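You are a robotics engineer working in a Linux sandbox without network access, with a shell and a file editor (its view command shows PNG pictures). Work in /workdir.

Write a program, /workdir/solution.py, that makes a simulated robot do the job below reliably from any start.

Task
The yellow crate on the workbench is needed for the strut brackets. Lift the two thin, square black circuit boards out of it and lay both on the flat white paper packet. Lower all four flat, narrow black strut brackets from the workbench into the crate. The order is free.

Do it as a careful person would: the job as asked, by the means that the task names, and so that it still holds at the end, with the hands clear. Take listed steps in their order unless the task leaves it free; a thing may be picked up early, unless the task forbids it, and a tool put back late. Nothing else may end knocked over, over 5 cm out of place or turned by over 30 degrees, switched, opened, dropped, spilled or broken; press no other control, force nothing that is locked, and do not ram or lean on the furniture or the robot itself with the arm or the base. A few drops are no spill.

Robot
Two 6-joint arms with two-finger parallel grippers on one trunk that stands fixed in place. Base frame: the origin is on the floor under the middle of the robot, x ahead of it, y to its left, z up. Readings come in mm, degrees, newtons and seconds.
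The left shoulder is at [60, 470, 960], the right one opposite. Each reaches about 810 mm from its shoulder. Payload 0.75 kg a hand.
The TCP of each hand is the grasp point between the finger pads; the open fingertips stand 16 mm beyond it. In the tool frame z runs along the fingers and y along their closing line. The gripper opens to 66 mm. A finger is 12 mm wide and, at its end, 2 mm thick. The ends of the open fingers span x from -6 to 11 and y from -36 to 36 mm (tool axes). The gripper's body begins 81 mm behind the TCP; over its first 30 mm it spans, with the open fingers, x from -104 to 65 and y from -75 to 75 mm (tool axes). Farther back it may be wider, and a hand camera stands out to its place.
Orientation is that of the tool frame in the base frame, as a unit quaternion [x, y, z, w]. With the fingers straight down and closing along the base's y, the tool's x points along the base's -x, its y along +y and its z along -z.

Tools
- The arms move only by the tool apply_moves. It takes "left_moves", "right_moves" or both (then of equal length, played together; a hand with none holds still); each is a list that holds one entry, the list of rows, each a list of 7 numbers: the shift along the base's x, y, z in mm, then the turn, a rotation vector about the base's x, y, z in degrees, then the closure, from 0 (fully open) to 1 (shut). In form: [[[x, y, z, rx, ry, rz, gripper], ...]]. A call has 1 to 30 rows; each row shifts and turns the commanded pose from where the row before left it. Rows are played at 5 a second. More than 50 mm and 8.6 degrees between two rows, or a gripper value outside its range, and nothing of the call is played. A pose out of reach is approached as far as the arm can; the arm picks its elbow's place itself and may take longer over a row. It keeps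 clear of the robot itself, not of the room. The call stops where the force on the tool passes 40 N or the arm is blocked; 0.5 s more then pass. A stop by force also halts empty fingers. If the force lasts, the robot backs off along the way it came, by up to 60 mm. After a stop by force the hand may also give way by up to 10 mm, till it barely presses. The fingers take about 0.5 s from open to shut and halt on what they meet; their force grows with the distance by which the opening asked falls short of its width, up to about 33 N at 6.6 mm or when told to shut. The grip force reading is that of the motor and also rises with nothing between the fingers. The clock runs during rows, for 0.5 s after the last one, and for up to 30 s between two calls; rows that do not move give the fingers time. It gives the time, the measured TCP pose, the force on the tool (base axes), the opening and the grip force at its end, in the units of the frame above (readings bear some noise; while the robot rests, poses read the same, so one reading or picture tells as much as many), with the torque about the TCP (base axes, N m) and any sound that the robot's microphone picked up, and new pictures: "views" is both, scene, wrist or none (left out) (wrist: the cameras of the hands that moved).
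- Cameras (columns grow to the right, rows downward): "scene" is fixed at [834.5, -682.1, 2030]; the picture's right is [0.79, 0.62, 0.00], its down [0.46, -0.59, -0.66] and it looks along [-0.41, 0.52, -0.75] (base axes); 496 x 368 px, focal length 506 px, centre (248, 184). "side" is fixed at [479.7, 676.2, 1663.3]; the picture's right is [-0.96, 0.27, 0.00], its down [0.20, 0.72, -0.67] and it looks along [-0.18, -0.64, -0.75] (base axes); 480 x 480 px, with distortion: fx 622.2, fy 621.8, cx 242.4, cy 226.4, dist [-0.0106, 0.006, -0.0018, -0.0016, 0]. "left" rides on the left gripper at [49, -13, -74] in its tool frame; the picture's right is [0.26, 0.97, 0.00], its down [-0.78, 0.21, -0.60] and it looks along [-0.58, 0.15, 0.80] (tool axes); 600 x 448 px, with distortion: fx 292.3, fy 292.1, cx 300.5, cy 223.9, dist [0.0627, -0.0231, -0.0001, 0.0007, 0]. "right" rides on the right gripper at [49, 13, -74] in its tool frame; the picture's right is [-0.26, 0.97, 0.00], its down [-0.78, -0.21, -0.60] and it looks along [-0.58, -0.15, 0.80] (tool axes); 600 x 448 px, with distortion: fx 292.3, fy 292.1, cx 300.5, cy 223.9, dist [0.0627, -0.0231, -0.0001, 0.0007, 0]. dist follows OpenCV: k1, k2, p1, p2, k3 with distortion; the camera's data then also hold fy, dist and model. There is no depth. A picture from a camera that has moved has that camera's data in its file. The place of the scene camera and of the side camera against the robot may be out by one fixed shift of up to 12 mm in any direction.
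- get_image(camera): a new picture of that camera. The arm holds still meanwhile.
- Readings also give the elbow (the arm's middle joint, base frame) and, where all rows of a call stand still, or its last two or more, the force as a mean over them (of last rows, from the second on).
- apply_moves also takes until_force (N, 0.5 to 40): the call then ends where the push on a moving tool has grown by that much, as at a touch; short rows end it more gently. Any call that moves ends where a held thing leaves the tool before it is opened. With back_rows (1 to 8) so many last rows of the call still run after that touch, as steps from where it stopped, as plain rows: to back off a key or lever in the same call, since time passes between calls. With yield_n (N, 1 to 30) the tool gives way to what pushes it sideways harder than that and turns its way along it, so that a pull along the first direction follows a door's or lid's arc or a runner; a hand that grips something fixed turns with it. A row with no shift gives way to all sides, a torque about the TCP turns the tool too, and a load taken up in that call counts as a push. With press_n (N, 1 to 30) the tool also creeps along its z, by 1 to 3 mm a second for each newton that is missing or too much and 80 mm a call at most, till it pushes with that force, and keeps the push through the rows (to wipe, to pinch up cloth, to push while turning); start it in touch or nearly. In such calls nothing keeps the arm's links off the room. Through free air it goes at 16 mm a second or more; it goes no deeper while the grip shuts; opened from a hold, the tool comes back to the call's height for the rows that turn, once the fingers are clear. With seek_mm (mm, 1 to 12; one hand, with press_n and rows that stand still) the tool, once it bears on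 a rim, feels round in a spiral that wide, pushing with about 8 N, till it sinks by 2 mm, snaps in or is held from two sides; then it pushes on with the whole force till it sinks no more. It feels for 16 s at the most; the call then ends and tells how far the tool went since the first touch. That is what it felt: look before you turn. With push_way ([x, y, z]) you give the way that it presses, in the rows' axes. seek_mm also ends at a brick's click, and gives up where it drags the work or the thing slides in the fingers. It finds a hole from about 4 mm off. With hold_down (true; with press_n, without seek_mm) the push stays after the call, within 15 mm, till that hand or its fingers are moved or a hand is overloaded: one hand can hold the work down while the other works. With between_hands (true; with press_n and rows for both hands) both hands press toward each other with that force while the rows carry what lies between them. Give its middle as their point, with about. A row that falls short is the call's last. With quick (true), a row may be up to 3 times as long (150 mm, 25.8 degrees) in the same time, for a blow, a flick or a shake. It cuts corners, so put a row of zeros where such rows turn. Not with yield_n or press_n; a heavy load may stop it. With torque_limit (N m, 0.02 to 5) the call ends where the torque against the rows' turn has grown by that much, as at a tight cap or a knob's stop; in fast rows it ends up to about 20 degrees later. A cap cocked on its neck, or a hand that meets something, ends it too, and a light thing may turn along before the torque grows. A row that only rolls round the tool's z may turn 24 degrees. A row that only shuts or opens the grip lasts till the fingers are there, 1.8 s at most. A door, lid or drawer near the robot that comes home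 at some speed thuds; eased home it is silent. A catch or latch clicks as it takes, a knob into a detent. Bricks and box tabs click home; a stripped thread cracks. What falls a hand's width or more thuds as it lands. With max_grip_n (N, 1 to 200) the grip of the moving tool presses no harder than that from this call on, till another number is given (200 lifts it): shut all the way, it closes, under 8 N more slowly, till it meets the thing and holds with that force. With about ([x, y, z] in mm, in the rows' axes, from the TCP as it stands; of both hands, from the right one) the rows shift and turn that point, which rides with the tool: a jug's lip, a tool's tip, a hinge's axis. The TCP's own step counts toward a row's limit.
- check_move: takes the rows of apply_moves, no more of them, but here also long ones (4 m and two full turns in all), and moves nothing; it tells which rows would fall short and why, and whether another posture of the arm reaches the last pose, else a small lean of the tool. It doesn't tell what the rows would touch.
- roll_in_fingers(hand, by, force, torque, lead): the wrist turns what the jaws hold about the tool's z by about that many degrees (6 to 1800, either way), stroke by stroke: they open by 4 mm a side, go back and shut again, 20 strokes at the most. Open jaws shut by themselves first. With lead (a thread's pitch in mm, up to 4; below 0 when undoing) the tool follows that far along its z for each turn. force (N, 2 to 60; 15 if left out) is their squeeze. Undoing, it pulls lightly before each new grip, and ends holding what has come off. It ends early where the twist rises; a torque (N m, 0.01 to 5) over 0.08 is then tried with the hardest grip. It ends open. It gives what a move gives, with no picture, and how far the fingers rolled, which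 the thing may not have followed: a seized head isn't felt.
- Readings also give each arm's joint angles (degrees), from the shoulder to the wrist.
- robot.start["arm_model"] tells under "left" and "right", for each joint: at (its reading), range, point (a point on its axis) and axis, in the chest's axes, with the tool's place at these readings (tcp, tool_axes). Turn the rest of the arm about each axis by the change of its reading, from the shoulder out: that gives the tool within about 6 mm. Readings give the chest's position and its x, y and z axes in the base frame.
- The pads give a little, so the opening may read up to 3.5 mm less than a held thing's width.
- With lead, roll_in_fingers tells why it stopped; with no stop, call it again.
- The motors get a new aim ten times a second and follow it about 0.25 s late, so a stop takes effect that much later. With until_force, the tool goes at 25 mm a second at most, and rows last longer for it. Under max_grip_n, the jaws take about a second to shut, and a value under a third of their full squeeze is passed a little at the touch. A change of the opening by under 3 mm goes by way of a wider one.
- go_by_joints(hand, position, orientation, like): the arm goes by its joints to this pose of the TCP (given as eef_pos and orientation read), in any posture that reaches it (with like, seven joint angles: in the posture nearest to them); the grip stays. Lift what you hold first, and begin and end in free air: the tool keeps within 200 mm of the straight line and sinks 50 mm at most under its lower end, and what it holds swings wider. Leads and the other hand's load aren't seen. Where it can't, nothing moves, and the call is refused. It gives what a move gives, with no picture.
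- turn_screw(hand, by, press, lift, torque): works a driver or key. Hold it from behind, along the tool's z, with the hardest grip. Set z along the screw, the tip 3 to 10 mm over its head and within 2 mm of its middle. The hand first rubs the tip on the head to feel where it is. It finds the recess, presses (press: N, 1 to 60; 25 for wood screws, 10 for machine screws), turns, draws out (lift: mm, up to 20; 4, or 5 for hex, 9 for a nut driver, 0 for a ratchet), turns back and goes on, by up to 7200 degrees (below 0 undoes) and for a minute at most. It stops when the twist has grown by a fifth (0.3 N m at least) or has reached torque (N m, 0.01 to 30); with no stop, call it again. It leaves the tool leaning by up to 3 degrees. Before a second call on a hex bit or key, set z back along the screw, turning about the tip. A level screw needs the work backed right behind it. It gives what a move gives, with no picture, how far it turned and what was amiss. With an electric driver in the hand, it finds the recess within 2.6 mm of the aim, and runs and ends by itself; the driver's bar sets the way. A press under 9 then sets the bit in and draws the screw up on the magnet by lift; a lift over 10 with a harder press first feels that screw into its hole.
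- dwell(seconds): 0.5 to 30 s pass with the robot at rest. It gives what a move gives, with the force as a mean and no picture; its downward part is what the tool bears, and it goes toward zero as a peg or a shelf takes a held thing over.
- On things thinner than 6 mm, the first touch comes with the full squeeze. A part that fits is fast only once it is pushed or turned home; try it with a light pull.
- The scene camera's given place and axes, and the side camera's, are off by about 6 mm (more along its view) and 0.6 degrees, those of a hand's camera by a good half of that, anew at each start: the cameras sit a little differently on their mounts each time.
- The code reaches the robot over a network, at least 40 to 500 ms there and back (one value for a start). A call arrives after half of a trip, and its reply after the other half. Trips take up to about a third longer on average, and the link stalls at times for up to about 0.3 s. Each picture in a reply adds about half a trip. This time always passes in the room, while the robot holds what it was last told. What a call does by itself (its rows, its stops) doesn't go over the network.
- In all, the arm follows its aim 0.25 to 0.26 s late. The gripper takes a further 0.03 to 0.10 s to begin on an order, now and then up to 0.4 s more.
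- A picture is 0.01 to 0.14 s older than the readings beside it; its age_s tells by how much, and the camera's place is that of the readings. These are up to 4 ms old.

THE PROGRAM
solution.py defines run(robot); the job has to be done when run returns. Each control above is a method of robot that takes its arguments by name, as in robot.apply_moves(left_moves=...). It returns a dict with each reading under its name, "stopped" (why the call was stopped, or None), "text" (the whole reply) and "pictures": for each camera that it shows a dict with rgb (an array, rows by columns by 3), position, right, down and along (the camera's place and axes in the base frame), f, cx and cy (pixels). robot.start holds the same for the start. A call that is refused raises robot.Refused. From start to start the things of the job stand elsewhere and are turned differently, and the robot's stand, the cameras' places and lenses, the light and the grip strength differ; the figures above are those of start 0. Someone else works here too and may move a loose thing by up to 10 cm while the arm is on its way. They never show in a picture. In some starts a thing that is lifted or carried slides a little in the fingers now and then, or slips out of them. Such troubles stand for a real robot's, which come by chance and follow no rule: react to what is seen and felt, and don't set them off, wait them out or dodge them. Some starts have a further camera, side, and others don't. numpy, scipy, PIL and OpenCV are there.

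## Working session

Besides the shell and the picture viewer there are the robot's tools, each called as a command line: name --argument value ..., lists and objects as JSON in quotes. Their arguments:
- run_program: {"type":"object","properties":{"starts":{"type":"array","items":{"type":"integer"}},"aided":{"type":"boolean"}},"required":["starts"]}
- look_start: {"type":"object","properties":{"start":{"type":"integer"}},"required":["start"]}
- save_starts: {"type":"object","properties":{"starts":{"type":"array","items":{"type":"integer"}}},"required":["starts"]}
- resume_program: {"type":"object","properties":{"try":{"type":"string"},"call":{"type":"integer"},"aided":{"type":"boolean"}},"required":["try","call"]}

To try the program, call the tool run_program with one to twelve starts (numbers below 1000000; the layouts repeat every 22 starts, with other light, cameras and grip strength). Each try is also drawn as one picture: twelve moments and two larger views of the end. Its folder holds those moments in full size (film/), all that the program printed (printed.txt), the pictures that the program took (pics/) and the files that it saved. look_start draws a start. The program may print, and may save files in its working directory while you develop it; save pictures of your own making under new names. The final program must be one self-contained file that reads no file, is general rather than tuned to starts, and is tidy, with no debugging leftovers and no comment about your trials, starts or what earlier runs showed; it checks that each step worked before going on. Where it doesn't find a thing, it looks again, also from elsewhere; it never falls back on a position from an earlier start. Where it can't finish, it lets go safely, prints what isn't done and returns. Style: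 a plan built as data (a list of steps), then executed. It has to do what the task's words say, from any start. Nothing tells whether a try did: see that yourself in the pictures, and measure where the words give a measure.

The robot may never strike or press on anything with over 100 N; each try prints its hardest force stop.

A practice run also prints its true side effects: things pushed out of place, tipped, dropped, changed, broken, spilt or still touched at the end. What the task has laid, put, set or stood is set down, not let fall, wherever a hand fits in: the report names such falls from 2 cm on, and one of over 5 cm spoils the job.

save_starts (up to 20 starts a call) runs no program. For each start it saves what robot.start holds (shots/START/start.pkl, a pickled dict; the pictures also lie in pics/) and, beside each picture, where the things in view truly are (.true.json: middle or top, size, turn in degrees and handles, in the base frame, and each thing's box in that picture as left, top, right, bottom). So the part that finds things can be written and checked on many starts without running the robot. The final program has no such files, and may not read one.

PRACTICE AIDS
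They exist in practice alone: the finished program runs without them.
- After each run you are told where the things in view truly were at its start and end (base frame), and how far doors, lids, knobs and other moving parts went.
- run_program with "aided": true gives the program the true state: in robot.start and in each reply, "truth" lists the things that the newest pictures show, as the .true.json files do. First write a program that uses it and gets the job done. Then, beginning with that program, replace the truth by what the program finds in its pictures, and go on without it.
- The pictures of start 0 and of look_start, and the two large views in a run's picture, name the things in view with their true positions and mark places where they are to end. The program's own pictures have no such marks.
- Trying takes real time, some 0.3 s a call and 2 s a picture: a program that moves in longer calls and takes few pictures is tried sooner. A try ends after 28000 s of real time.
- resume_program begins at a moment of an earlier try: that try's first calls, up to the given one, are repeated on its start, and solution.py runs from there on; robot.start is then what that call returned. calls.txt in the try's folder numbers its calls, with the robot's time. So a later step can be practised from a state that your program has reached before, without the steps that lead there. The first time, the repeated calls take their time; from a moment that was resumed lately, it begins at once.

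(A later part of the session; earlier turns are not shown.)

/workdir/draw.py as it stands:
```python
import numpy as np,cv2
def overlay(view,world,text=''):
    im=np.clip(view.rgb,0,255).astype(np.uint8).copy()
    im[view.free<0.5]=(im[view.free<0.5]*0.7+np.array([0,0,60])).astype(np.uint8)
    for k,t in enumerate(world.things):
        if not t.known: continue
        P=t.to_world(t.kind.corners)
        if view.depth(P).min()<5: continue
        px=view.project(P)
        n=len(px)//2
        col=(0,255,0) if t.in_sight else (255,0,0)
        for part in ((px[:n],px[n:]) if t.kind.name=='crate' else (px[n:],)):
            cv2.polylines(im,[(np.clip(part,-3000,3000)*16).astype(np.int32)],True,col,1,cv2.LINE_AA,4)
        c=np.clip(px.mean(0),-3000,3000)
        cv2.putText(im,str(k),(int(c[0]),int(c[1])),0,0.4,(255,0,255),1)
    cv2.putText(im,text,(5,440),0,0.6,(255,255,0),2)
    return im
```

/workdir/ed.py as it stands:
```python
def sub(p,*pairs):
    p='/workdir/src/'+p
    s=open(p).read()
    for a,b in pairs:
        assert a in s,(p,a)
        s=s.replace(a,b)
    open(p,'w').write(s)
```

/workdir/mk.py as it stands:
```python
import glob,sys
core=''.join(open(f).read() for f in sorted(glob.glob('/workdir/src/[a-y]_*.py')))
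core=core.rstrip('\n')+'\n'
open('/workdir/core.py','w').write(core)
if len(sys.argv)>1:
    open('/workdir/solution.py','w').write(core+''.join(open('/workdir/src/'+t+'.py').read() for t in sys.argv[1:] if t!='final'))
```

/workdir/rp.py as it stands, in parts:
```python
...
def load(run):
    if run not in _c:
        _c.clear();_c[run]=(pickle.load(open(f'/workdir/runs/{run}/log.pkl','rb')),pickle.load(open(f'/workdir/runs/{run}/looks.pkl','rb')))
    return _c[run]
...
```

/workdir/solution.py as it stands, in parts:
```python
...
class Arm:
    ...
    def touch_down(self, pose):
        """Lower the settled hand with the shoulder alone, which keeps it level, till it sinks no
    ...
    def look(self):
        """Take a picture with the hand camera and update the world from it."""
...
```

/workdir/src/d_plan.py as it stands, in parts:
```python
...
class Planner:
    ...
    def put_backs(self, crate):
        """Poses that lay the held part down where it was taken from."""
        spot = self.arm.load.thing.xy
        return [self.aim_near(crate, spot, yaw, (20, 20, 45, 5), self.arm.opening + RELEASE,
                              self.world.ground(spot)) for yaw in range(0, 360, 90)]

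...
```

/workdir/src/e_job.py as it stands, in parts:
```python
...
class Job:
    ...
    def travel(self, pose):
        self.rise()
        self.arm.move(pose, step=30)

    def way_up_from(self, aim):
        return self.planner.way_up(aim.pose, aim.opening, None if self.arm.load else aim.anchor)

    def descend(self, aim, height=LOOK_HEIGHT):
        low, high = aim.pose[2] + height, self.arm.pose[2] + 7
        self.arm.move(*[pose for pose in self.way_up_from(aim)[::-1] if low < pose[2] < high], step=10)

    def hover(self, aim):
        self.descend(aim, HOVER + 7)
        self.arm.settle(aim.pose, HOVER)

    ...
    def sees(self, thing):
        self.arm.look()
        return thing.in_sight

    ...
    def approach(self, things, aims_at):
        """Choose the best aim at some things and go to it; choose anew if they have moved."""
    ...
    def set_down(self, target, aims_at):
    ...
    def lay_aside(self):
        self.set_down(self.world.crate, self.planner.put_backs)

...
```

```bash
cd /workdir; cat src/d_plan.py
```

```text
# ---------------------------------------------------------------------------------- planning

TRAVEL_Z = RIM_Z + 25        # the fingertips' height between places
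CARRY_Z = BENCH_Z + 38       # their height with a board, wherever the crate allows
FEASIBLE = 16.0              # the highest cost of a pose that is still gone to
EASY_REACH = 596.0           # a crate farther from the shoulder leaves the hand no room in it
RELEASE = 7.0                # how far the jaws open to let a part go


@dataclass
class Aim:
    """A hand pose that belongs to a thing, and follows it as its estimate gets better."""
    anchor: Thing
    anchor_place: np.ndarray
    planned: np.ndarray
    opening: float
    cost: float

    @property
    def pose(self):
        x, y, yaw = carried(self.planned[[0, 1, 3]], self.anchor_place, self.anchor.place)
        return np.r_[x, y, self.planned[2], yaw, self.planned[4:]]

    @property
    def stale(self):
        return (not self.anchor.known or not self.anchor.world.crate.known
                or np.linalg.norm(self.anchor.place - self.anchor_place) > 10)


def minimise(cost, low, high):
    """Sample ever more narrowly round the best parameters so far; return them and their cost."""
    random = np.random.default_rng(0)
    best, spread = (low + high) / 2, (high - low) / 3
    for _ in range(7):
        trials = np.clip(best + random.normal(size=(90, len(best))) * spread, low, high)
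        trials[0] = best
        costs = cost(trials)
        best, spread = trials[costs.argmin()], spread * 0.65
    return best, costs.min()


class Planner:
    """Chooses hand poses that the arm reaches with ease and that keep clear of things."""

    def __init__(self, arm):
        self.arm, self.world = arm, arm.world

    def clearance(self, poses, opening, thing):
        """For hand poses: the gap between a thing and the hand or its load."""
        kind, load = thing.kind, self.arm.load
        points = at_heights(along_outline(kind.outline, 6), kind.height)
        if kind is CRATE:
            inside = along_outline(CRATE_OPENING, 6)
            points = np.r_[points, at_heights(inside, kind.height), at_heights(inside[::2], 35, 8)]
        local = (thing.to_world(points) - poses[:, None, :3]) @ axes_of(poses)
        gap = hand_distance(local, opening)
        return (np.minimum(gap, load.distance(local)) if load else gap).min(axis=1)

    def crowding(self, poses, opening, ignore=None):
        """A cost for hand poses that bring the hand or its load near the crate or a part."""
        cost = np.zeros(len(poses))
        for thing in (self.world.crate, *self.world.parts):
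            near = thing.margin(poses).max() > (-130 if thing.kind is CRATE else -50)
            if near and thing.known and thing is not ignore:
                toll = (np.maximum(6.5 - self.clearance(poses, opening, thing), 0) / 2) ** 2
                cost += 7 * np.tanh(toll / 20) if thing.heaped else toll
        return cost

    def aim_near(self, anchor, spot, yaw, freedom, opening, ground, judge=None, ignore=None):
        """The best pose in which the hand, or its load, touches the ground near a spot.
        Freedom tells how far it may stray: along and across the yaw, in yaw, and in roll."""
        yaw = self.arm.bearing(spot) + wrap(yaw - self.arm.bearing(spot))
        lowest = np.array([[x, y * opening / 2, 0] for x in (-4.8, 4.8) for y in (-1, 1)])
        lowest = np.r_[lowest, self.arm.load.corners] if self.arm.load else lowest

        def poses_of(trials):
            along, across, skew, roll, lean = trials.T
            xy = spot + along[:, None] * heading(yaw) + across[:, None] * heading(yaw + 90)
            poses = np.c_[xy, np.zeros(len(xy)), yaw + skew, lean, roll]
            poses[:, 2] = ground - (axes_of(poses)[:, 2] @ lowest.T).min(axis=1)
            return poses

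        def cost(trials):
            poses = poses_of(trials)
            return (((trials[:, :4] / freedom) ** 2).sum(axis=1) + ((poses[:, 4] - 8) / 14) ** 2
                    + ((poses[:, 3] - self.arm.bearing(spot)) / 100) ** 2 + self.arm.strain(poses)
                    + self.crowding(poses, opening, ignore) + (judge(poses) if judge else 0))

        best, least = minimise(cost, np.r_[np.negative(freedom), -14], np.r_[freedom, 36])
        return Aim(anchor, anchor.place.copy(), poses_of(best[None])[0], opening, least)

    def grasps(self, part):
        kind = part.kind
        freedom, step = ((9, 1.5, 8, 0.4), 90) if kind is BOARD else ((12, 2, 10, 6), 180)
        return [self.aim_near(part, part.xy, part.place[2] + quarter, freedom,
                              kind.width + 2 * kind.play, part.base, ignore=part)
                for quarter in range(0, 360, step)]

    def pokes(self, part):
        """Poses that put the shut fingertips on top of a part."""
        return [self.aim_near(part, part.xy, part.place[2] + half, (*(0.55 * part.kind.half), 90, 20), 0,
                              part.base + part.kind.top, ignore=part) for half in (0, 180)]

    def freeing_shift(self, part):
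        """A short shift after which the hand has room to take a part."""
        crate, packet, place = self.world.crate, self.world.packet, part.place.copy()
        if crate.margin(place) > 0:
            return crate.xy - place[:2]
        in_the_way = [crate] if packet.margin(place) > 0 else [crate, packet]

        def cost(shift):
            part.place[:2] += shift
            corners = part.to_world(part.kind.corners)
            blocked = any(thing.margin(corners).max() > 0 for thing in in_the_way)
            least = np.inf if blocked else min(aim.cost for aim in self.grasps(part))
            part.place[:] = place
            return least

        return min(40 * heading(np.arange(0, 360, 45)), key=cost)

    def set_downs(self, target):
        """Poses that lay the held part on the packet or on the crate's floor, level if possible."""
        load, in_crate = self.arm.load, target.kind is CRATE
        slots = grid([-31, 31], [-17, 17] if in_crate else [0]).reshape(-1, 2)
        freedom = (14, 9, 45, 9) if in_crate else (20, 16, 45, 9)

        def judge(poses):
            axes = axes_of(poses)
            corners = poses[:, None, :3] + load.corners @ axes.transpose(0, 2, 1)
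            tilt = np.degrees(np.arccos(np.clip(axes[:, 2] @ load.axes[:, 2], -1, 1)))
            overhang = np.maximum(11 - target.margin(corners).min(axis=1), 0)
            askew = np.sin(np.radians(poses[:, 3] - target.place[2])) ** 2
            return (tilt / 12) ** 2 + (3 * askew if in_crate else (overhang / 3) ** 2)

        spots = target.to_world(at_heights(slots, 0))[:, :2]
        return [self.aim_near(target, spot, yaw, freedom, self.arm.opening + RELEASE,
                              self.world.ground(spot), judge)
                for spot in spots for yaw in target.place[2] + np.arange(0, 360, 90)
                if abs(wrap(yaw - self.arm.bearing(spot))) < 100]

    def put_backs(self, crate):
        """Poses that lay the held part down where it was taken from."""
        spot = self.arm.load.thing.xy
        return [self.aim_near(crate, spot, yaw, (20, 20, 45, 5), self.arm.opening + RELEASE,
                              self.world.ground(spot)) for yaw in range(0, 360, 90)]

    def nearer_side(self):
        """The direction from the crate's middle to its long wall on the arm's side."""
        crate = self.world.crate
        return np.sign(crate.to_local(self.arm.shoulder)[1]) * heading(crate.place[2] + 90)

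    def wall_grips(self, crate):
        """Poses that straddle the rim of that wall."""
        spot = crate.xy + self.nearer_side() * (CRATE.half[1] - 1.5)
        return [self.aim_near(crate, spot, crate.place[2] + half, (35, 0.1, 0.1, 0.1), 26, RIM_Z - 14,
                              ignore=crate) for half in (0, 180)]

    def helpful_slide(self):
        """A shift that brings the crate within easy reach, as far as the things beside it allow."""
        crate, shift = self.world.crate, np.zeros(2)
        beside = [thing.to_world(thing.kind.corners)[:, :2] for thing in self.world.things[1:]
                  if thing.known and crate.margin(thing.xy) < 0]
        while crate.known and np.linalg.norm(crate.xy + shift - self.arm.shoulder[:2]) > EASY_REACH:
            if np.linalg.norm(shift) > 90 or any(crate.margin(xy - shift).max() > -14 for xy in beside):
                break
            shift += 2 * self.nearer_side()
        return shift

    def way_up(self, pose, opening, ignore=None):
        """Poses from a low one up to the height of travel: straight up, unless the arm's reach
        makes the hand lean more and draw back."""
        changes = np.stack(np.meshgrid([0, 3, 6, 10, 15], [0, -3, 3], [0, 1.5, 3, 5]), axis=-1)
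        back, aside, tilt = changes.reshape(-1, 3).T
        bearing, way = self.arm.bearing(pose), [pose]
        outward = heading(bearing - pose[3])
        while way[-1][2] < TRAVEL_Z - 1:
            rise = min(14, TRAVEL_Z - way[-1][2])
            shift = -back[:, None] * heading(bearing) + aside[:, None] * heading(bearing + 90)
            poses = raised(way[-1], rise) + np.c_[shift * (len(way) > 1), 0 * tilt, 0 * tilt,
                                                  tilt[:, None] * outward]
            cost = (back / 12) ** 2 + (aside / 5) ** 2 + (tilt / 5) ** 2 + self.arm.strain(poses)
            way.append(poses[(cost + self.crowding(poses, opening, ignore)).argmin()])
        return way

    def low_way(self, start, end):
        """Poses from over one pose to over another: out of the crate straight across its long
        wall, then down as soon as the crate allows."""
        crate, way = self.world.crate, [start.copy()]
        if crate.margin(start) > 0:
            here, there = crate.to_local(start[:3]), crate.to_local(end[:3])
            here[1] = np.clip(there[1], -CRATE.half[1] - 35, CRATE.half[1] + 35)
            way = np.linspace(start, np.r_[crate.to_world(here), start[3:]], 6)
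        way, heights = np.r_[way, np.linspace(way[-1], end, 16)[1:]], np.linspace(TRAVEL_Z, CARRY_Z, 12)
        for pose in way:
            column = raised(pose, heights[:, None] - pose[2])
            clear = np.cumprod(self.clearance(column, self.arm.opening, crate) > 13)
            pose[2] = heights[max(clear.sum() - 1, 0)]
        way[:, 2] = [way[max(k - 1, 0):, 2].max() for k in range(len(way))]
        return way

    def lookout(self, xy, height, swing=0.0, past_load=False):
        """A pose from which the hand camera sees a point on the bench, steeply and past the
        fingers, or off to the side where a load does not hide it."""
        yaw, point = self.arm.bearing(xy) + swing, np.r_[xy, BENCH_Z]
        side = -np.sign(self.arm.eye[1])
        sight = [-0.1, 0.5 * side, 0.86] if past_load else [-0.31, 0.065 * side, 0.95]

        def poses_of(trials):
            level = np.ones(len(trials))
            return np.c_[xy + trials[:, :2], level * (BENCH_Z + height), level * yaw, trials[:, 2], 0 * level]

        def cost(trials):
            poses = poses_of(trials)
            axes = axes_of(poses)
            ray = point - poses[:, :3] - axes @ self.arm.eye
            ray /= np.linalg.norm(ray, axis=1, keepdims=True)
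            astray = (ray[:, None] @ axes)[:, 0] - sight
            return (((astray / 0.07) ** 2).sum(axis=1) + ((ray[:, :2] / 0.3) ** 2).sum(axis=1)
                    + ((poses[:, 4] - 5) / 15) ** 2 + self.arm.strain(poses))

        best = minimise(cost, np.array([-250, -250, -5]), np.array([250, 250, 40]))[0]
        return poses_of(best[None])[0]
```

```bash
cd /workdir; cat src/e_job.py; cat src/z_debug.py src/z_move.py
```

```text
# --------------------------------------------------------------------------------------- job

LOOK_HEIGHT, HOVER = 41.0, 13.0      # heights over an aim at which the hand halts on its way down
SQUEEZE = 12.0                       # in newtons


class Job:
    """The actions that the plan is made of."""

    def __init__(self, robot):
        self.robot, self.world = robot, World()
        self.arms = [Arm(robot, side, self.world) for side in ("left", "right")]
        self.arm, self.planner = self.arms[0], Planner(self.arms[0])
        self.targets = {BOARD: self.world.packet, BRACKET: self.world.crate}
        self.chosen = self.surveyed = self.reviewed = False
        self.crate_home = None       # where the crate stood, while it is slid away from there

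    # ---- getting about

    def rise(self, ignore=None):
        arm = self.arm
        if arm.pose[2] < TRAVEL_Z - 12:
            arm.move(*self.planner.way_up(arm.pose, arm.opening, ignore)[1:], step=15)

    def travel(self, pose):
        self.rise()
        self.arm.move(pose, step=30)

    def way_up_from(self, aim):
        return self.planner.way_up(aim.pose, aim.opening, None if self.arm.load else aim.anchor)

    def descend(self, aim, height=LOOK_HEIGHT):
        low, high = aim.pose[2] + height, self.arm.pose[2] + 7
        self.arm.move(*[pose for pose in self.way_up_from(aim)[::-1] if low < pose[2] < high], step=10)

    def hover(self, aim):
        self.descend(aim, HOVER + 7)
        self.arm.settle(aim.pose, HOVER)

    def carry_low(self, aim):
        """Carry a board to over an aim close to the bench, for only its thin edges are held."""
        arm = self.arm
        if self.world.crate.margin(arm.pose) > 0:
            self.rise()
        arm.move(*self.planner.low_way(arm.pose, aim.pose))

    def sees(self, thing):
        self.arm.look()
        return thing.in_sight

    def close_in(self, aim):
        """Bring the hand to just over an aim, unless the camera shows that the aim is stale."""
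        arm, anchor = self.arm, aim.anchor
        if anchor.kind is PACKET:
            self.carry_low(aim)
        else:
            self.travel(self.way_up_from(aim)[-1])
        if not arm.load:
            arm.set_opening(aim.opening)
        sightings = [anchor.in_sight, self.sees(anchor)]
        for lower in () if arm.load else (self.descend, self.hover):
            if not aim.stale:
                lower(aim)
                sightings.append(self.sees(anchor))
        anchor.known &= any(sightings[-2:])
        if not aim.stale:
            self.descend(aim)
            self.hover(aim)
        return not aim.stale

    def approach(self, things, aims_at):
        """Choose the best aim at some things and go to it; choose anew if they have moved."""
        crate = self.world.crate
        for attempt in range(4):
            thing = self.find(things)[0]
            if thing.lies_on(crate, -5):
                self.look_at(crate.xy, 135)
            elif attempt:
                self.look_at(thing.xy, 135, past_load=True)
            self.find([crate])
            aims = [aim for thing in self.find(things) for aim in aims_at(thing)]
            aim = min(aims, key=lambda aim: aim.cost)
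            if aim.cost > FEASIBLE:
                raise NoRoom(f"the hand has no room at the {aim.anchor.kind.name}")
            if self.close_in(aim):
                return aim
        raise Setback(f"the {things[0].kind.name} keeps turning up elsewhere")

    # ---- finding things

    def scan_room(self):
        """Find roughly, with the fixed cameras, the things whose places are not known."""
        world = self.world
        for camera in ("side", "scene"):
            if camera in self.robot.start["pictures"]:
                view = View(self.robot.get_image(camera=camera)["pictures"][camera])
                for arm in self.arms:
                    arm.blank_out_in(view)
                world.discover(view, CRATE, np.array([450.0, 0.0]), 600)
                for kind in KINDS[1:] if world.crate.known else ():
                    world.discover(view, kind, world.crate.xy, 420 if kind is PACKET else 320, self.arm.held)

    def look_at(self, xy, height, swing=0.0, past_load=False):
        self.travel(self.planner.lookout(xy, height, swing, past_load and self.arm.load))
        if not self.arm.load and self.arm.opening < FULL_OPENING - 3:
            self.arm.set_opening(FULL_OPENING)
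        return self.arm.look()

    def find(self, things):
        """Those of some things whose places are known; if none is, look round until one is."""
        world = self.world
        last = things[0].xy
        lookouts = [(last, 160, 0), *[(world.crate.xy, 130, swing) for swing in (0, -45, 45)],
                    (last, 200, -30), (last, 200, 30),
                    *[(last + 120 * heading(angle), 180, 0) for angle in range(0, 360, 60)]]
        lookouts.insert(1 if self.arm.load else 6, None)     # a load hides much from the hand camera
        for lookout in lookouts:
            if any(thing.known for thing in things):
                break
            if lookout:
                self.look_at(*lookout, past_load=True)
            else:
                self.travel(self.arm.rest_pose)
                self.scan_room()
        found = [thing for thing in things if thing.known]
        if not found:
            raise Setback(f"no {things[0].kind.name} is to be seen")
        return found

    def choose_arm(self):
        """See where the work is, take the arm nearer to it, and move the other one away."""
        world = self.world
        self.scan_room()
        if not (world.crate.known and world.packet.known):
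            for arm in self.arms:
                arm.move(arm.rest_pose, step=30)
            self.scan_room()
        if not world.crate.known:
            raise Setback("the crate is not to be seen")
        places = np.array([thing.xy for thing in world.things if thing.known])
        nearer, farther = sorted(self.arms, key=lambda arm: np.linalg.norm(
            places - arm.shoulder[:2], axis=1).max())
        if np.linalg.norm(farther.pose[:2] - farther.rest_pose[:2]) > 50:
            farther.move(farther.rest_pose, step=30)
        self.arm, self.planner, self.chosen = nearer, Planner(nearer), True

    def survey(self):
        """Look the work over with the hand camera, which also shows the arm's own error."""
        world = self.world
        crate = world.crate.xy
        beside = world.packet.xy if world.packet.known else crate + [150, 0]
        for thing in world.things:
            if not thing.known:
                world.mean[thing.slot][:2] = crate if thing.kind is BOARD else (crate + beside) / 2
            thing.known = False
        brackets = np.mean([bracket.xy for bracket in world.all(BRACKET)], axis=0)
        self.look_at(brackets, 170, -20)
        self.look_at(brackets, 110, 25)
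        self.look_at(beside, 130, 0)
        self.look_at(crate, 140, -25)
        self.find([world.crate])
        self.find([world.packet])
        if not self.arm.eye_checked:
            raise Setback("the hand camera has not seen its fingertips clearly")
        self.surveyed = True

    # ---- handling

    def pick(self, parts):
        arm = self.arm
        aim = self.approach(parts, self.planner.grasps)
        part = aim.anchor
        if arm.touch_down(aim.pose) > 5:
            raise Setback(f"a finger came down on something beside the {part.kind.name}")
        arm.grip(SQUEEZE)
        if not arm.holds(part.kind):
            arm.set_opening(aim.opening)
            raise Setback(f"the fingers missed the {part.kind.name}")
        arm.take(part)
        self.reviewed = False

    def drag_free(self, parts):
        """Draw a part, with the fingertips on top of it, away from what keeps the hand off it."""
        arm = self.arm
        aim = self.approach(parts, self.planner.pokes)
        part, shift = aim.anchor, self.planner.freeing_shift(aim.anchor)
        arm.touch_down(aim.pose)
        pressed = raised(arm.pose, -9)
        arm.move(pressed, pressed + [*shift, 0, 0, 0, 0], step=5, in_free_air=False)
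        self.world.put(part, part.place + [*shift, 0])
        self.rise(part)
        self.look_at(part.xy, 135)

    def set_down(self, target, aims_at):
        arm = self.arm
        aim = self.approach([target], aims_at)
        part = arm.load.thing
        arm.touch_down(aim.pose)
        arm.ease()
        self.world.put(part, arm.load_place())
        arm.load, part.fallen = None, False
        arm.set_opening(aim.opening)
        self.rise(part)
        arm.look()

    def waiting(self, kind):
        return [part for part in self.world.all(kind)
                if part.fallen or not part.lies_on(self.targets[kind], -5)]

    def fetch(self, kind):
        """Pick up a part that waits, unless a fresh look shows that it is at its target after all."""
        self.find([self.targets[kind]])
        if self.waiting(kind):
            self.find(self.waiting(kind))
        if any(part.known for part in self.waiting(kind)):
            try:
                self.pick(self.waiting(kind))
            except NoRoom:
                self.drag_free(self.waiting(kind))
                raise

    def transfer(self, kind):
        """Bring one more part to its target."""
        if not self.arm.load:
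            self.fetch(kind)
        for part in self.arm.held:
            self.set_down(self.targets[part.kind], self.planner.set_downs)

    def lay_aside(self):
        self.set_down(self.world.crate, self.planner.put_backs)

    def slide_crate(self, shift):
        """Take the crate by the rim of a wall and slide it over the bench."""
        arm, crate = self.arm, self.world.crate
        self.look_at(crate.xy, 135)
        aim = min(self.planner.wall_grips(self.find([crate])[0]), key=lambda aim: aim.cost)
        self.travel(raised(aim.pose, 42))
        arm.set_opening(aim.opening)
        arm.look()
        if aim.stale or aim.cost > FEASIBLE:
            raise Setback("the crate's wall is not where the hand can take it")
        arm.move(raised(aim.pose, 22), aim.pose, step=6)
        arm.grip(SQUEEZE)
        try:
            arm.move(arm.pose + [*shift, 0, 0, 0, 0], step=5, in_free_air=False)
            self.world.put(crate, crate.place + [*shift, 0])
        finally:
            arm.set_opening(aim.opening)
        self.rise(crate)
        self.look_at(crate.xy, 135)
        self.find([crate])

    def fetch_crate(self):
        if self.crate_home is None:
            self.crate_home = self.world.crate.xy
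        self.slide_crate(self.planner.helpful_slide())

    def return_crate(self):
        crate = self.find([self.world.crate])[0]
        if np.linalg.norm(self.crate_home - crate.xy) > 10:
            self.slide_crate(self.crate_home - crate.xy)
        if np.linalg.norm(self.crate_home - crate.xy) < 12:
            self.crate_home = None

    def review(self):
        """Look at the bench, the packet and the crate once more for parts that are astray."""
        world = self.world
        for xy, height in (((world.packet.xy + world.crate.xy) / 2, 190), (world.packet.xy, 120)):
            self.look_at(xy, height)
        self.find([world.packet])
        for board in world.all(BOARD):
            board.known = board.in_sight
        view = self.look_at(world.crate.xy, 170)
        self.find([world.crate])
        unseen = [bracket for bracket in world.all(BRACKET) if not bracket.in_sight]
        if unseen:
            for place in world.candidates(view, unseen[0], world.crate.xy, 220):
                if world.crate.margin(place) < -15 and unseen:
                    world.put(unseen.pop(), place)
        self.reviewed = True

    def recover(self):
        """After a setback: note a part that has left the fingers, and get the hand clear."""
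        arm = self.arm
        if arm.load:
            arm.send([], rest=3)
            part = arm.load.thing
            if not arm.holds(part.kind):
                self.world.mean[part.slot], part.fallen = arm.load_place(), True
                arm.load = None
        self.rise()

    def withdraw(self):
        self.travel(self.arm.rest_pose)


@dataclass
class Step:
    name: str
    action: Callable
    is_done: Callable
    attempts: int = 3
    vital: bool = False      # nothing after it can be done without it


def make_plan(job):
    def transfers(kind, words):
        steps = [Step(words.format(number), lambda: job.transfer(kind),
                      lambda number=number: len(job.waiting(kind)) <= kind.count - number, 8)
                 for number in range(1, kind.count + 1)]
        return [*steps, Step(f"let go of the {kind.name}", job.lay_aside,
                             lambda: all(part.kind is not kind for part in job.arm.held))]

    def crate_is_handy():
        return (job.arm.load or not job.waiting(BOARD) + job.waiting(BRACKET)
                or np.linalg.norm(job.planner.helpful_slide()) < 12)

    return [
        Step("find the work and choose an arm", job.choose_arm, lambda: job.chosen, vital=True),
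        Step("look the work over", job.survey, lambda: job.surveyed, vital=True),
        Step("slide the crate within easy reach", job.fetch_crate, crate_is_handy),
        *transfers(BOARD, "lay board {} on the packet"),
        *transfers(BRACKET, "lower bracket {} into the crate"),
        Step("slide the crate back to its place", job.return_crate, lambda: job.crate_home is None),
        Step("check the result", job.review, lambda: job.reviewed, 4),
        Step("withdraw the hand", job.withdraw, lambda: job.arm.pose[2] > job.arm.rest_pose[2] - 25),
    ]


def next_step(plan):
    """The first step that is not done and may still be tried."""
    for step in plan:
        if not step.is_done() and (step.attempts or step.vital):
            return step if step.attempts else None
    return None


def run(robot):
    job = Job(robot)
    plan = make_plan(job)
    while step := next_step(plan):
        step.attempts -= 1
        for action in (step.action, job.recover):
            try:
                action()
                break
            except (Setback, robot.Refused, np.linalg.LinAlgError) as setback:
                print(f"{step.name}: {setback}")
    undone = [step.name for step in plan if not step.is_done()]
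    print("Not done: " + "; ".join(undone) if undone else "The job is done.")


# ================= development tail
import sys, time, pickle, traceback
sys.path.insert(0, '/workdir')
from draw import overlay
np.set_printoptions(precision=1, suppress=True, linewidth=220)
NAMES = {'yellow crate': CRATE, 'white packet': PACKET, 'square sensor board': BOARD, 'strut bracket': BRACKET}
DBG = dict(n=0, t=0.0, calls=0, log=[])
def _wrap(cls, name, after):
    f = getattr(cls, name)
    def g(self, *a, **k):
        r = f(self, *a, **k)
        after(self, r, *a, **k)
        return r
    setattr(cls, name, g)
def P(*a): _print('[%d %.0fs]' % (DBG['calls'], DBG['t']), *a)
_print = print
def print(*a, **k):
    if not k and not a[0].startswith(('\n', '[')): DBG.setdefault('ev', []).append('[%d] %s' % (DBG['calls'], a[0][:150]))
    _print(*a, **k)
def off(arm, pose):
    o = arm.pose - pose
    return np.r_[o[:2] @ turn(UP * pose[3])[:2, :2], o[2], wrap(o[3:])]
_observe = World.observe
def observe(self, view, arm, left_out=()):
    if any(t.kind.count == 1 for t in left_out):
        P('  distrust', [t.kind.name for t in left_out]); return _observe(self, view, arm, left_out)
    DBG.setdefault('looks', []).append(dict(call=DBG['calls'], mean=self.mean.copy(), spread=self.spread.copy(), known=[t.known for t in self.things],
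        joints=arm.joints, opening=arm.opening, eye=arm.eye, side=arm.side, load=arm.load and (self.things.index(arm.load.thing), arm.load.middle, arm.load.axes)))
    _observe(self, view, arm, left_out)
World.observe = observe
def _read(self, r, reply):
    DBG['t'] = reply['time_s']; self.reply = reply
_wrap(Arm, 'read', _read)
def _look(self, view):
    DBG['n'] += 1
    cv2.imwrite('o%03d.jpg' % DBG['n'], overlay(view, self.world, str(DBG['n']))[:, :, ::-1])
    P('look', DBG['n'], self.pose.round().astype(int), ''.join('-ks'[t.known + t.in_sight] for t in self.world.things),
      ' '.join('%s%.2f/%.2f' % q for q in DBG.pop('q', [])))
_wrap(Arm, 'look', _look)
def _follow(self, m, view, thing):
    if m: DBG.setdefault('q', []).append((thing.kind.name[:2], m.quality, m.in_view))
_wrap(World, 'follow', _follow)
def _disc(self, found, *a):
    for t in found: P('  discovered', t.kind.name, self.things.index(t), t.place)
_wrap(World, 'discover', _disc)
_wrap(Arm, 'move', lambda self, r, *poses, **k: poses and P('  move', len(poses), poses[-1], 'off', off(self, poses[-1]), 'lead', self.lead[[1, 2, 4]]))
_wrap(Arm, 'touch_down', lambda self, r, pose, **k: P('  touch', '%.1f' % r, 'off', off(self, pose), 'lead', self.lead[[1, 2, 4]], 'F', self.reply[self.side + '_wrist_force']))
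_wrap(Arm, 'set_opening', lambda self, r, o, **k: P('  opening', '%.1f' % o, self.opening, self.reply[self.side + '_grasp_force']))
_wrap(Arm, 'grip', lambda self, r, f: P('  grip', self.opening, self.reply[self.side + '_grasp_force'], self.pose))
_wrap(Arm, 'settle', lambda self, r, pose, h: P('  settled', off(self, pose), 'lead', self.lead[[1, 2, 4]]))
_wrap(Job, 'approach', lambda self, aim, *o: P(' aim', aim.anchor.kind.name, self.world.things.index(aim.anchor), aim.pose, 'cost %.1f' % aim.cost))
_wrap(Job, 'set_down', lambda self, r, *t: P('PLACED', ' '.join('%d,%d,%d' % tuple(t.place) for t in self.world.things)))
class Proxy:
    def __init__(s, robot): s._r = robot
    def __getattr__(s, n):
        v = getattr(s._r, n)
        if n in ('start', 'Refused'): return v
        def f(**k):
            DBG['calls'] += 1
            r = v(**k)
            DBG['log'].append((n, k, r))
            if r.get('stopped') or 'sound' in r: P('  STOP', r.get('stopped'), r.get('sound'))
            return r
        return f
_run = run
def run(robot):
    DBG['log'].append(('start', {}, robot.start))
    t0 = time.time()
    try: _run(Proxy(robot))
    except Exception: traceback.print_exc(file=sys.stdout)
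    pickle.dump(DBG['log'], open('log.pkl', 'wb')); pickle.dump(DBG.get('looks'), open('looks.pkl', 'wb'))
    print('\n'*1500)
    for l in DBG.get('ev', []): print(l)
    P('real time %.0f cpu %.0f' % (time.time() - t0, time.process_time()))


# ================= belief-shift test: stands in for a thing that is moved while the arm is on its way
_close_in = Job.close_in
def close_in(self, aim):
    rng = DBG.setdefault('rng', np.random.default_rng(int(abs(self.robot.start['left_eef_pos'][0] * 1000 + self.robot.start['right_joint angles'][1] * 77))))
    w = self.world
    cool = DBG.get('cool', 0)
    DBG['cool'] = cool - 1
    if cool <= 0 and rng.random() < 0.5:
        t = w.crate if aim.anchor.kind is BOARD and aim.anchor.lies_on(w.crate, -5) else aim.anchor
        for _ in range(100):
            d = np.r_[rng.uniform(20, 100) * heading(rng.uniform(0, 360)), rng.uniform(-25, 25)]
            old, new = t.place.copy(), t.place + d
            t.place[:] = new
            pts = t.to_world(at_heights(along_outline(t.kind.outline, 8), 0))
            t.place[:] = old
            others = [o for o in w.things if o is not t and o.known and t.margin(o.xy) < 0 and (o.kind in (CRATE, PACKET) or t.kind is BRACKET)]
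            if all(o.margin(pts).max() < -10 for o in others) and np.linalg.norm(new[:2] - self.arm.shoulder[:2]) < 670:
                break
        else:
            return _close_in(self, aim)
        for p in w.parts if t not in w.parts else []:
            if p.known and t.margin(p.xy) > 0: p.place[:] = carried(p.place, old, new)
        t.place[:] = new
        x, y, yaw = carried(aim.planned[[0, 1, 3]], old, new)
        aim.planned = np.r_[x, y, aim.planned[2], yaw, aim.planned[4:]]
        aim.anchor_place = aim.anchor.place.copy()
        DBG['cool'] = 1
        print('SHIFT %s by %s load %s' % (t.kind.name, d.round(), bool(self.arm.load)))
    return _close_in(self, aim)
Job.close_in = close_in
```

```bash
cd /workdir; cp -r src src_v3; cat ed.py; cat > /tmp/e1.py <<'EOF'
import sys; sys.path.insert(0,'/workdir')
from ed import sub
sub('e_job.py',
("sightings = [anchor.in_sight, self.sees(anchor)]","sightings = [self.sees(anchor)]"),
('''    def set_down(self, target, aims_at):
        arm = self.arm
        aim = self.approach([target], aims_at)
        part = arm.load.thing
        arm.touch_down(aim.pose)
''','''    def set_down(self, aim):
        """From just over an aim: lower the held part till it rests, let it go, and look."""
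        arm, part = self.arm, self.arm.load.thing
        arm.touch_down(aim.pose)
'''),
("            self.set_down(self.targets[part.kind], self.planner.set_downs)\n",
 "            self.set_down(self.approach([self.targets[part.kind]], self.planner.set_downs))\n"),
('''    def lay_aside(self):
        self.set_down(self.world.crate, self.planner.put_backs)
''','''    def put_back(self):
        """Lay a part that cannot be brought to its target down where it was taken from."""
        aim = min(self.planner.put_backs(), key=lambda aim: aim.cost)
        self.travel(self.way_up_from(aim)[-1])
        self.descend(aim)
        self.hover(aim)
        self.set_down(aim)
'''),
("job.lay_aside","job.put_back"),
)
sub('d_plan.py',
('''    def put_backs(self, crate):
        """Poses that lay the held part down where it was taken from."""
        spot = self.arm.load.thing.xy
''','''    def put_backs(self):
        """Poses that lay the held part down where it was taken from."""
        crate, spot = self.world.crate, self.arm.load.thing.xy
'''),
)
EOF
python3 /tmp/e1.py; tail -c 50 src/d_plan.py | xxd | tail -2; head -c 20 src/e_job.py | xxd; python3 mk.py final; awk 'length>110{print FILENAME": "FNR": "length}' solution.py | head -40; python3 -m pyflakes solution.py 2>&1 | head; wc solution.py
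```

```text
def sub(p,*pairs):
    p='/workdir/src/'+p
    s=open(p).read()
    for a,b in pairs:
        assert a in s,(p,a)
        s=s.replace(a,b)
    open(p,'w').write(s)
solution.py: 120: 117
solution.py: 264: 116
solution.py: 345: 112
solution.py: 376: 112
solution.py: 533: 116
python3.13: No module named pyflakes
 1513  8479 74046 solution.pybash: xxd: command not found
bash: xxd: command not found
```

run_program --starts '[40,41,42,43,44,45]'

```text
start 40: the program ran to its end; ended at 354 s after 197 calls; force stops 0; side effects: none; picture: runs/024_start40/film.png
truly, at the start (base frame, mm): square sensor board middle [364.0, -20.0, 907.0], turned -90.0 degrees; white packet middle [580.0, -139.0, 902.0], turned 163.0 degrees; square sensor board middle [415.0, -20.0, 908.0], turned -90.0 degrees; strut bracket middle [427.0, -153.0, 904.0], turned 141.0 degrees; yellow crate middle [389.0, -20.0, 936.0], turned -90.0 degrees; strut bracket middle [472.0, -140.0, 904.0], turned -126.0 degrees; strut bracket middle [470.0, -184.0, 904.0], turned -127.0 degrees; strut bracket middle [419.0, -207.0, 904.0], turned -124.0 degrees; nut bag middle [548.0, 34.0, 909.0], turned -63.0 degrees
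truly, at the end (base frame, mm): square sensor board middle [585.0, -110.0, 907.0], turned -41.0 degrees; white packet middle [579.0, -136.0, 902.0], turned 163.0 degrees; square sensor board middle [572.0, -163.0, 907.0], turned -28.0 degrees; strut bracket middle [422.0, -34.0, 908.0], turned -179.0 degrees; yellow crate middle [386.0, -26.0, 935.0], turned -86.0 degrees; strut bracket middle [350.0, -11.0, 908.0], turned -173.0 degrees; strut bracket middle [416.0, -8.0, 908.0], turned -171.0 degrees; strut bracket middle [362.0, -38.0, 908.0], turned -176.0 degrees; hex driver middle [372.0, -757.0, 909.0], turned 73.0 degrees; hex driver middle [489.0, -766.0, 908.0], turned 4.0 degrees
lay board 2 on the packet: stopped in row 23 (right hand): the held thing left the tool; the commanded pose is now the measured one
The job is done.

start 41: the program ran to its end; ended at 313 s after 199 calls; force stops 1, the hardest at 40 N; side effects: none; picture: runs/024_start41/film.png
truly, at the start (base frame, mm): square sensor board middle [414.0, -20.0, 907.0], turned -90.0 degrees; white packet middle [601.0, -222.0, 902.0], turned 176.0 degrees; square sensor board middle [465.0, -20.0, 908.0], turned -90.0 degrees; strut bracket middle [477.0, -153.0, 904.0], turned 141.0 degrees; yellow crate middle [439.0, -20.0, 936.0], turned -90.0 degrees; strut bracket middle [522.0, -140.0, 904.0], turned -126.0 degrees; strut bracket middle [520.0, -184.0, 904.0], turned -127.0 degrees; strut bracket middle [469.0, -207.0, 904.0], turned -124.0 degrees
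truly, at the end (base frame, mm): square sensor board middle [592.0, -254.0, 907.0], turned -89.0 degrees; white packet middle [601.0, -223.0, 902.0], turned 176.0 degrees; square sensor board middle [597.0, -195.0, 907.0], turned -83.0 degrees; strut bracket middle [470.0, -41.0, 908.0], turned -180.0 degrees; yellow crate middle [437.0, -25.0, 935.0], turned -89.0 degrees; strut bracket middle [405.0, -5.0, 908.0], turned -176.0 degrees; strut bracket middle [467.0, -7.0, 908.0], turned -176.0 degrees; strut bracket middle [414.0, -37.0, 908.0], turned -174.0 degrees; hex driver middle [422.0, -757.0, 909.0], turned 73.0 degrees; hex driver middle [539.0, -766.0, 908.0], turned 4.0 degrees
lay board 2 on the packet: stopped in row 3 (right hand): the force on the tool passed its limit at 40 N (the readings are from after the stop); the commanded pose is now the measured one
The job is done.

start 42: the program ran to its end; ended at 325 s after 186 calls; force stops 0; side effects: none; picture: runs/024_start42/film.png
truly, at the start (base frame, mm): square sensor board middle [364.0, -20.0, 907.0], turned -90.0 degrees; white packet middle [553.0, -129.0, 902.0], turned -179.0 degrees; square sensor board middle [415.0, -20.0, 908.0], turned -90.0 degrees; strut bracket middle [427.0, -153.0, 904.0], turned 141.0 degrees; yellow crate middle [389.0, -20.0, 936.0], turned -90.0 degrees; strut bracket middle [472.0, -140.0, 904.0], turned -126.0 degrees; strut bracket middle [470.0, -184.0, 904.0], turned -127.0 degrees; strut bracket middle [419.0, -207.0, 904.0], turned -124.0 degrees; nut bag middle [548.0, 34.0, 909.0], turned -63.0 degrees
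truly, at the end (base frame, mm): square sensor board middle [542.0, -106.0, 907.0], turned -75.0 degrees; white packet middle [553.0, -130.0, 902.0], turned -179.0 degrees; square sensor board middle [554.0, -161.0, 907.0], turned -83.0 degrees; strut bracket middle [423.0, 7.0, 913.0], turned 180.0 degrees; yellow crate middle [389.0, -12.0, 935.0], turned -89.0 degrees; strut bracket middle [358.0, -28.0, 908.0], turned -178.0 degrees; strut bracket middle [369.0, 0.0, 908.0], turned -175.0 degrees; strut bracket middle [418.0, -23.0, 908.0], turned -179.0 degrees; hex driver middle [372.0, -757.0, 909.0], turned 73.0 degrees; hex driver middle [489.0, -766.0, 908.0], turned 4.0 degrees; cap screw middle [445.0, -813.0, 915.0], turned 55.0 degrees
The job is done.

start 43: the program ran to its end; ended at 308 s after 192 calls; force stops 0; side effects: none; picture: runs/024_start43/film.png
truly, at the start (base frame, mm): square sensor board middle [414.0, -70.0, 907.0], turned -90.0 degrees; white packet middle [639.0, -284.0, 902.0], turned 76.0 degrees; square sensor board middle [465.0, -70.0, 908.0], turned -90.0 degrees; strut bracket middle [477.0, -203.0, 904.0], turned 141.0 degrees; yellow crate middle [439.0, -70.0, 936.0], turned -90.0 degrees; strut bracket middle [522.0, -190.0, 904.0], turned -126.0 degrees; strut bracket middle [520.0, -234.0, 904.0], turned -127.0 degrees; strut bracket middle [469.0, -257.0, 904.0], turned -124.0 degrees
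truly, at the end (base frame, mm): square sensor board middle [653.0, -301.0, 907.0], turned -90.0 degrees; white packet middle [637.0, -291.0, 902.0], turned 76.0 degrees; square sensor board middle [607.0, -281.0, 907.0], turned -98.0 degrees; strut bracket middle [472.0, -86.0, 917.0], turned -176.0 degrees; yellow crate middle [438.0, -74.0, 935.0], turned -88.0 degrees; strut bracket middle [407.0, -89.0, 908.0], turned -176.0 degrees; strut bracket middle [416.0, -59.0, 908.0], turned -176.0 degrees; strut bracket middle [469.0, -88.0, 908.0], turned -179.0 degrees
The job is done.

start 44: the program ran to its end; ended at 308 s after 179 calls; force stops 0; side effects: none; picture: runs/024_start44/film.png
truly, at the start (base frame, mm): square sensor board middle [272.0, 173.0, 907.0], turned -45.0 degrees; white packet middle [522.0, 255.0, 902.0], turned -113.0 degrees; square sensor board middle [307.0, 208.0, 908.0], turned -45.0 degrees; strut bracket middle [410.0, 123.0, 904.0], turned -174.0 degrees; yellow crate middle [289.0, 190.0, 936.0], turned -45.0 degrees; strut bracket middle [432.0, 164.0, 904.0], turned -81.0 degrees; strut bracket middle [462.0, 132.0, 904.0], turned -82.0 degrees; strut bracket middle [442.0, 79.0, 904.0], turned -79.0 degrees; nut bag middle [364.0, 341.0, 909.0], turned -18.0 degrees; lock nut middle [399.0, 329.0, 902.0], turned -25.0 degrees; lock nut middle [400.0, 317.0, 902.0], turned -45.0 degrees; round pod lid middle [616.0, 449.0, 1014.0], turned -17.0 degrees; parachute pod middle [616.0, 449.0, 955.0], turned -17.0 degrees
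truly, at the end (base frame, mm): square sensor board middle [550.0, 245.0, 907.0], turned 68.0 degrees; white packet middle [523.0, 256.0, 902.0], turned -113.0 degrees; square sensor board middle [492.0, 270.0, 907.0], turned 66.0 degrees; strut bracket middle [260.0, 171.0, 908.0], turned 48.0 degrees; yellow crate middle [292.0, 185.0, 935.0], turned -43.0 degrees; strut bracket middle [284.0, 152.0, 908.0], turned -134.0 degrees; strut bracket middle [325.0, 197.0, 908.0], turned 45.0 degrees; strut bracket middle [304.0, 217.0, 908.0], turned 45.0 degrees; nut bag middle [364.0, 341.0, 909.0], turned -18.0 degrees; lock nut middle [399.0, 329.0, 902.0], turned -25.0 degrees; lock nut middle [400.0, 317.0, 902.0], turned -45.0 degrees; round pod lid middle [616.0, 449.0, 1014.0], turned -17.0 degrees; parachute pod middle [616.0, 449.0, 955.0], turned -17.0 degrees
The job is done.

start 45: the program ran to its end; ended at 298 s after 186 calls; force stops 1, the hardest at 40 N; side effects: none; picture: runs/024_start45/film.png
truly, at the start (base frame, mm): square sensor board middle [414.0, -70.0, 907.0], turned -90.0 degrees; white packet middle [627.0, -196.0, 902.0], turned -108.0 degrees; square sensor board middle [465.0, -70.0, 908.0], turned -90.0 degrees; strut bracket middle [477.0, -203.0, 904.0], turned 141.0 degrees; yellow crate middle [439.0, -70.0, 936.0], turned -90.0 degrees; strut bracket middle [522.0, -190.0, 904.0], turned -126.0 degrees; strut bracket middle [520.0, -233.0, 904.0], turned -127.0 degrees; strut bracket middle [469.0, -256.0, 904.0], turned -124.0 degrees
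truly, at the end (base frame, mm): square sensor board middle [647.0, -212.0, 907.0], turned -43.0 degrees; white packet middle [625.0, -194.0, 902.0], turned -108.0 degrees; square sensor board middle [598.0, -192.0, 907.0], turned -37.0 degrees; strut bracket middle [404.0, -84.0, 908.0], turned 177.0 degrees; yellow crate middle [437.0, -68.0, 935.0], turned -90.0 degrees; strut bracket middle [402.0, -55.0, 908.0], turned -179.0 degrees; strut bracket middle [468.0, -49.0, 908.0], turned -179.0 degrees; strut bracket middle [465.0, -80.0, 908.0], turned 179.0 degrees
lay board 2 on the packet: stopped in row 3 (right hand): the force on the tool passed its limit at 40 N (the readings are from after the stop); the commanded pose is now the measured one
The job is done.
```

```bash
cd /workdir; ls runs/024_start41 runs/024_start41/film; grep -n -i "stop" runs/024_start41/calls.txt runs/024_start45/calls.txt runs/024_start40/calls.txt | cut -c1-300; sed -n 36,62p runs/024_start41/calls.txt | cut -c1-250
```

```text
runs/024_start41:
calls.txt
film
film.png
pics
printed.txt
solution.py

runs/024_start41/film:
00_0s.png
01_19s.png
02_38s.png
03_67s.png
04_84s.png
05_102s.png
06_126s.png
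07_153s.png
08_180s.png
09_226s.png
10_271s.png
11_313s.png
36 60.6 s apply_moves
37 60.6 s get_image
38 63.9 s apply_moves
39 66.6 s apply_moves
40 66.7 s get_image
41 69.4 s apply_moves
42 69.5 s get_image
43 71.2 s apply_moves
44 72.8 s apply_moves
45 74.8 s apply_moves
46 77.4 s apply_moves
47 78.8 s apply_moves
48 78.8 s get_image
49 82.0 s apply_moves
50 84.1 s apply_moves
51 84.2 s get_image
52 87.2 s apply_moves
53 87.3 s get_image
54 89.0 s apply_moves
55 90.2 s apply_moves
56 91.4 s apply_moves
57 92.5 s apply_moves
58 93.7 s apply_moves
59 94.9 s apply_moves
60 95.0 s get_image
61 96.5 s apply_moves
62 97.7 s apply_moves
```

View /workdir/runs/024_start41/film.png

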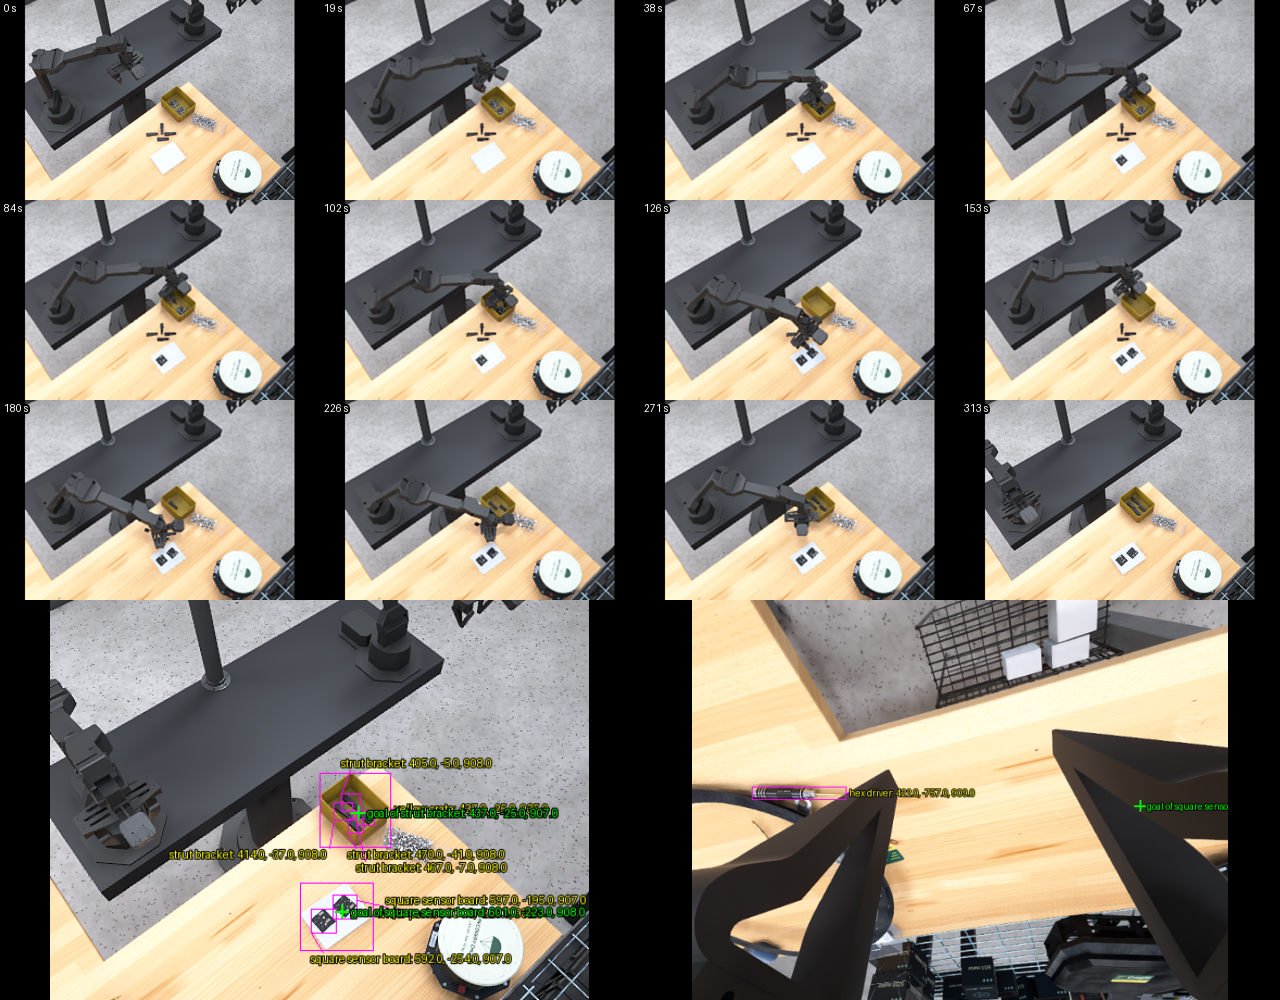

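```bash
cd /workdir; cp solution.py final_v1.py; python3 mk.py z_debug; cat seg.sh; cat t21.py
```

```text
seg () 
{ 
    grep -v '^$' runs/$1/printed.txt | awk -v a=$2 -v b=$3 '{if (match($0,/^\[[0-9]+ /)) n=substr($0,2,RLENGTH-2)+0; if(n>=a&&n<=b&&!done)print; if(n>b)done=1}' | cut -c1-175
}
# opening through each carry, and forces at stops
import pickle,sys,numpy as np
for run in sys.argv[1:]:
    L=pickle.load(open(f'runs/{run}/log.pkl','rb'));cur=None;print(run)
    for i,(n,k,r) in enumerate(L):
        if n!='apply_moves': continue
        side='left' if 'left_moves' in k else 'right';rows=k[side+'_moves'][0]
        o=r[side+'_opening']
        if r['stopped']: print('   stop',i,r['stopped'][:60],r[side+'_wrist_force'],r[side+'_eef_pos'])
        if 'max_grip_n' in k: cur=[i,o]
        elif cur is not None:
            if rows[-1][6]<1 or o<2: print('  ',cur[0],' '.join('%.1f'%x for x in cur[1:]),'LOST' if o<2 else '');cur=None
            else: cur.append(o)
```

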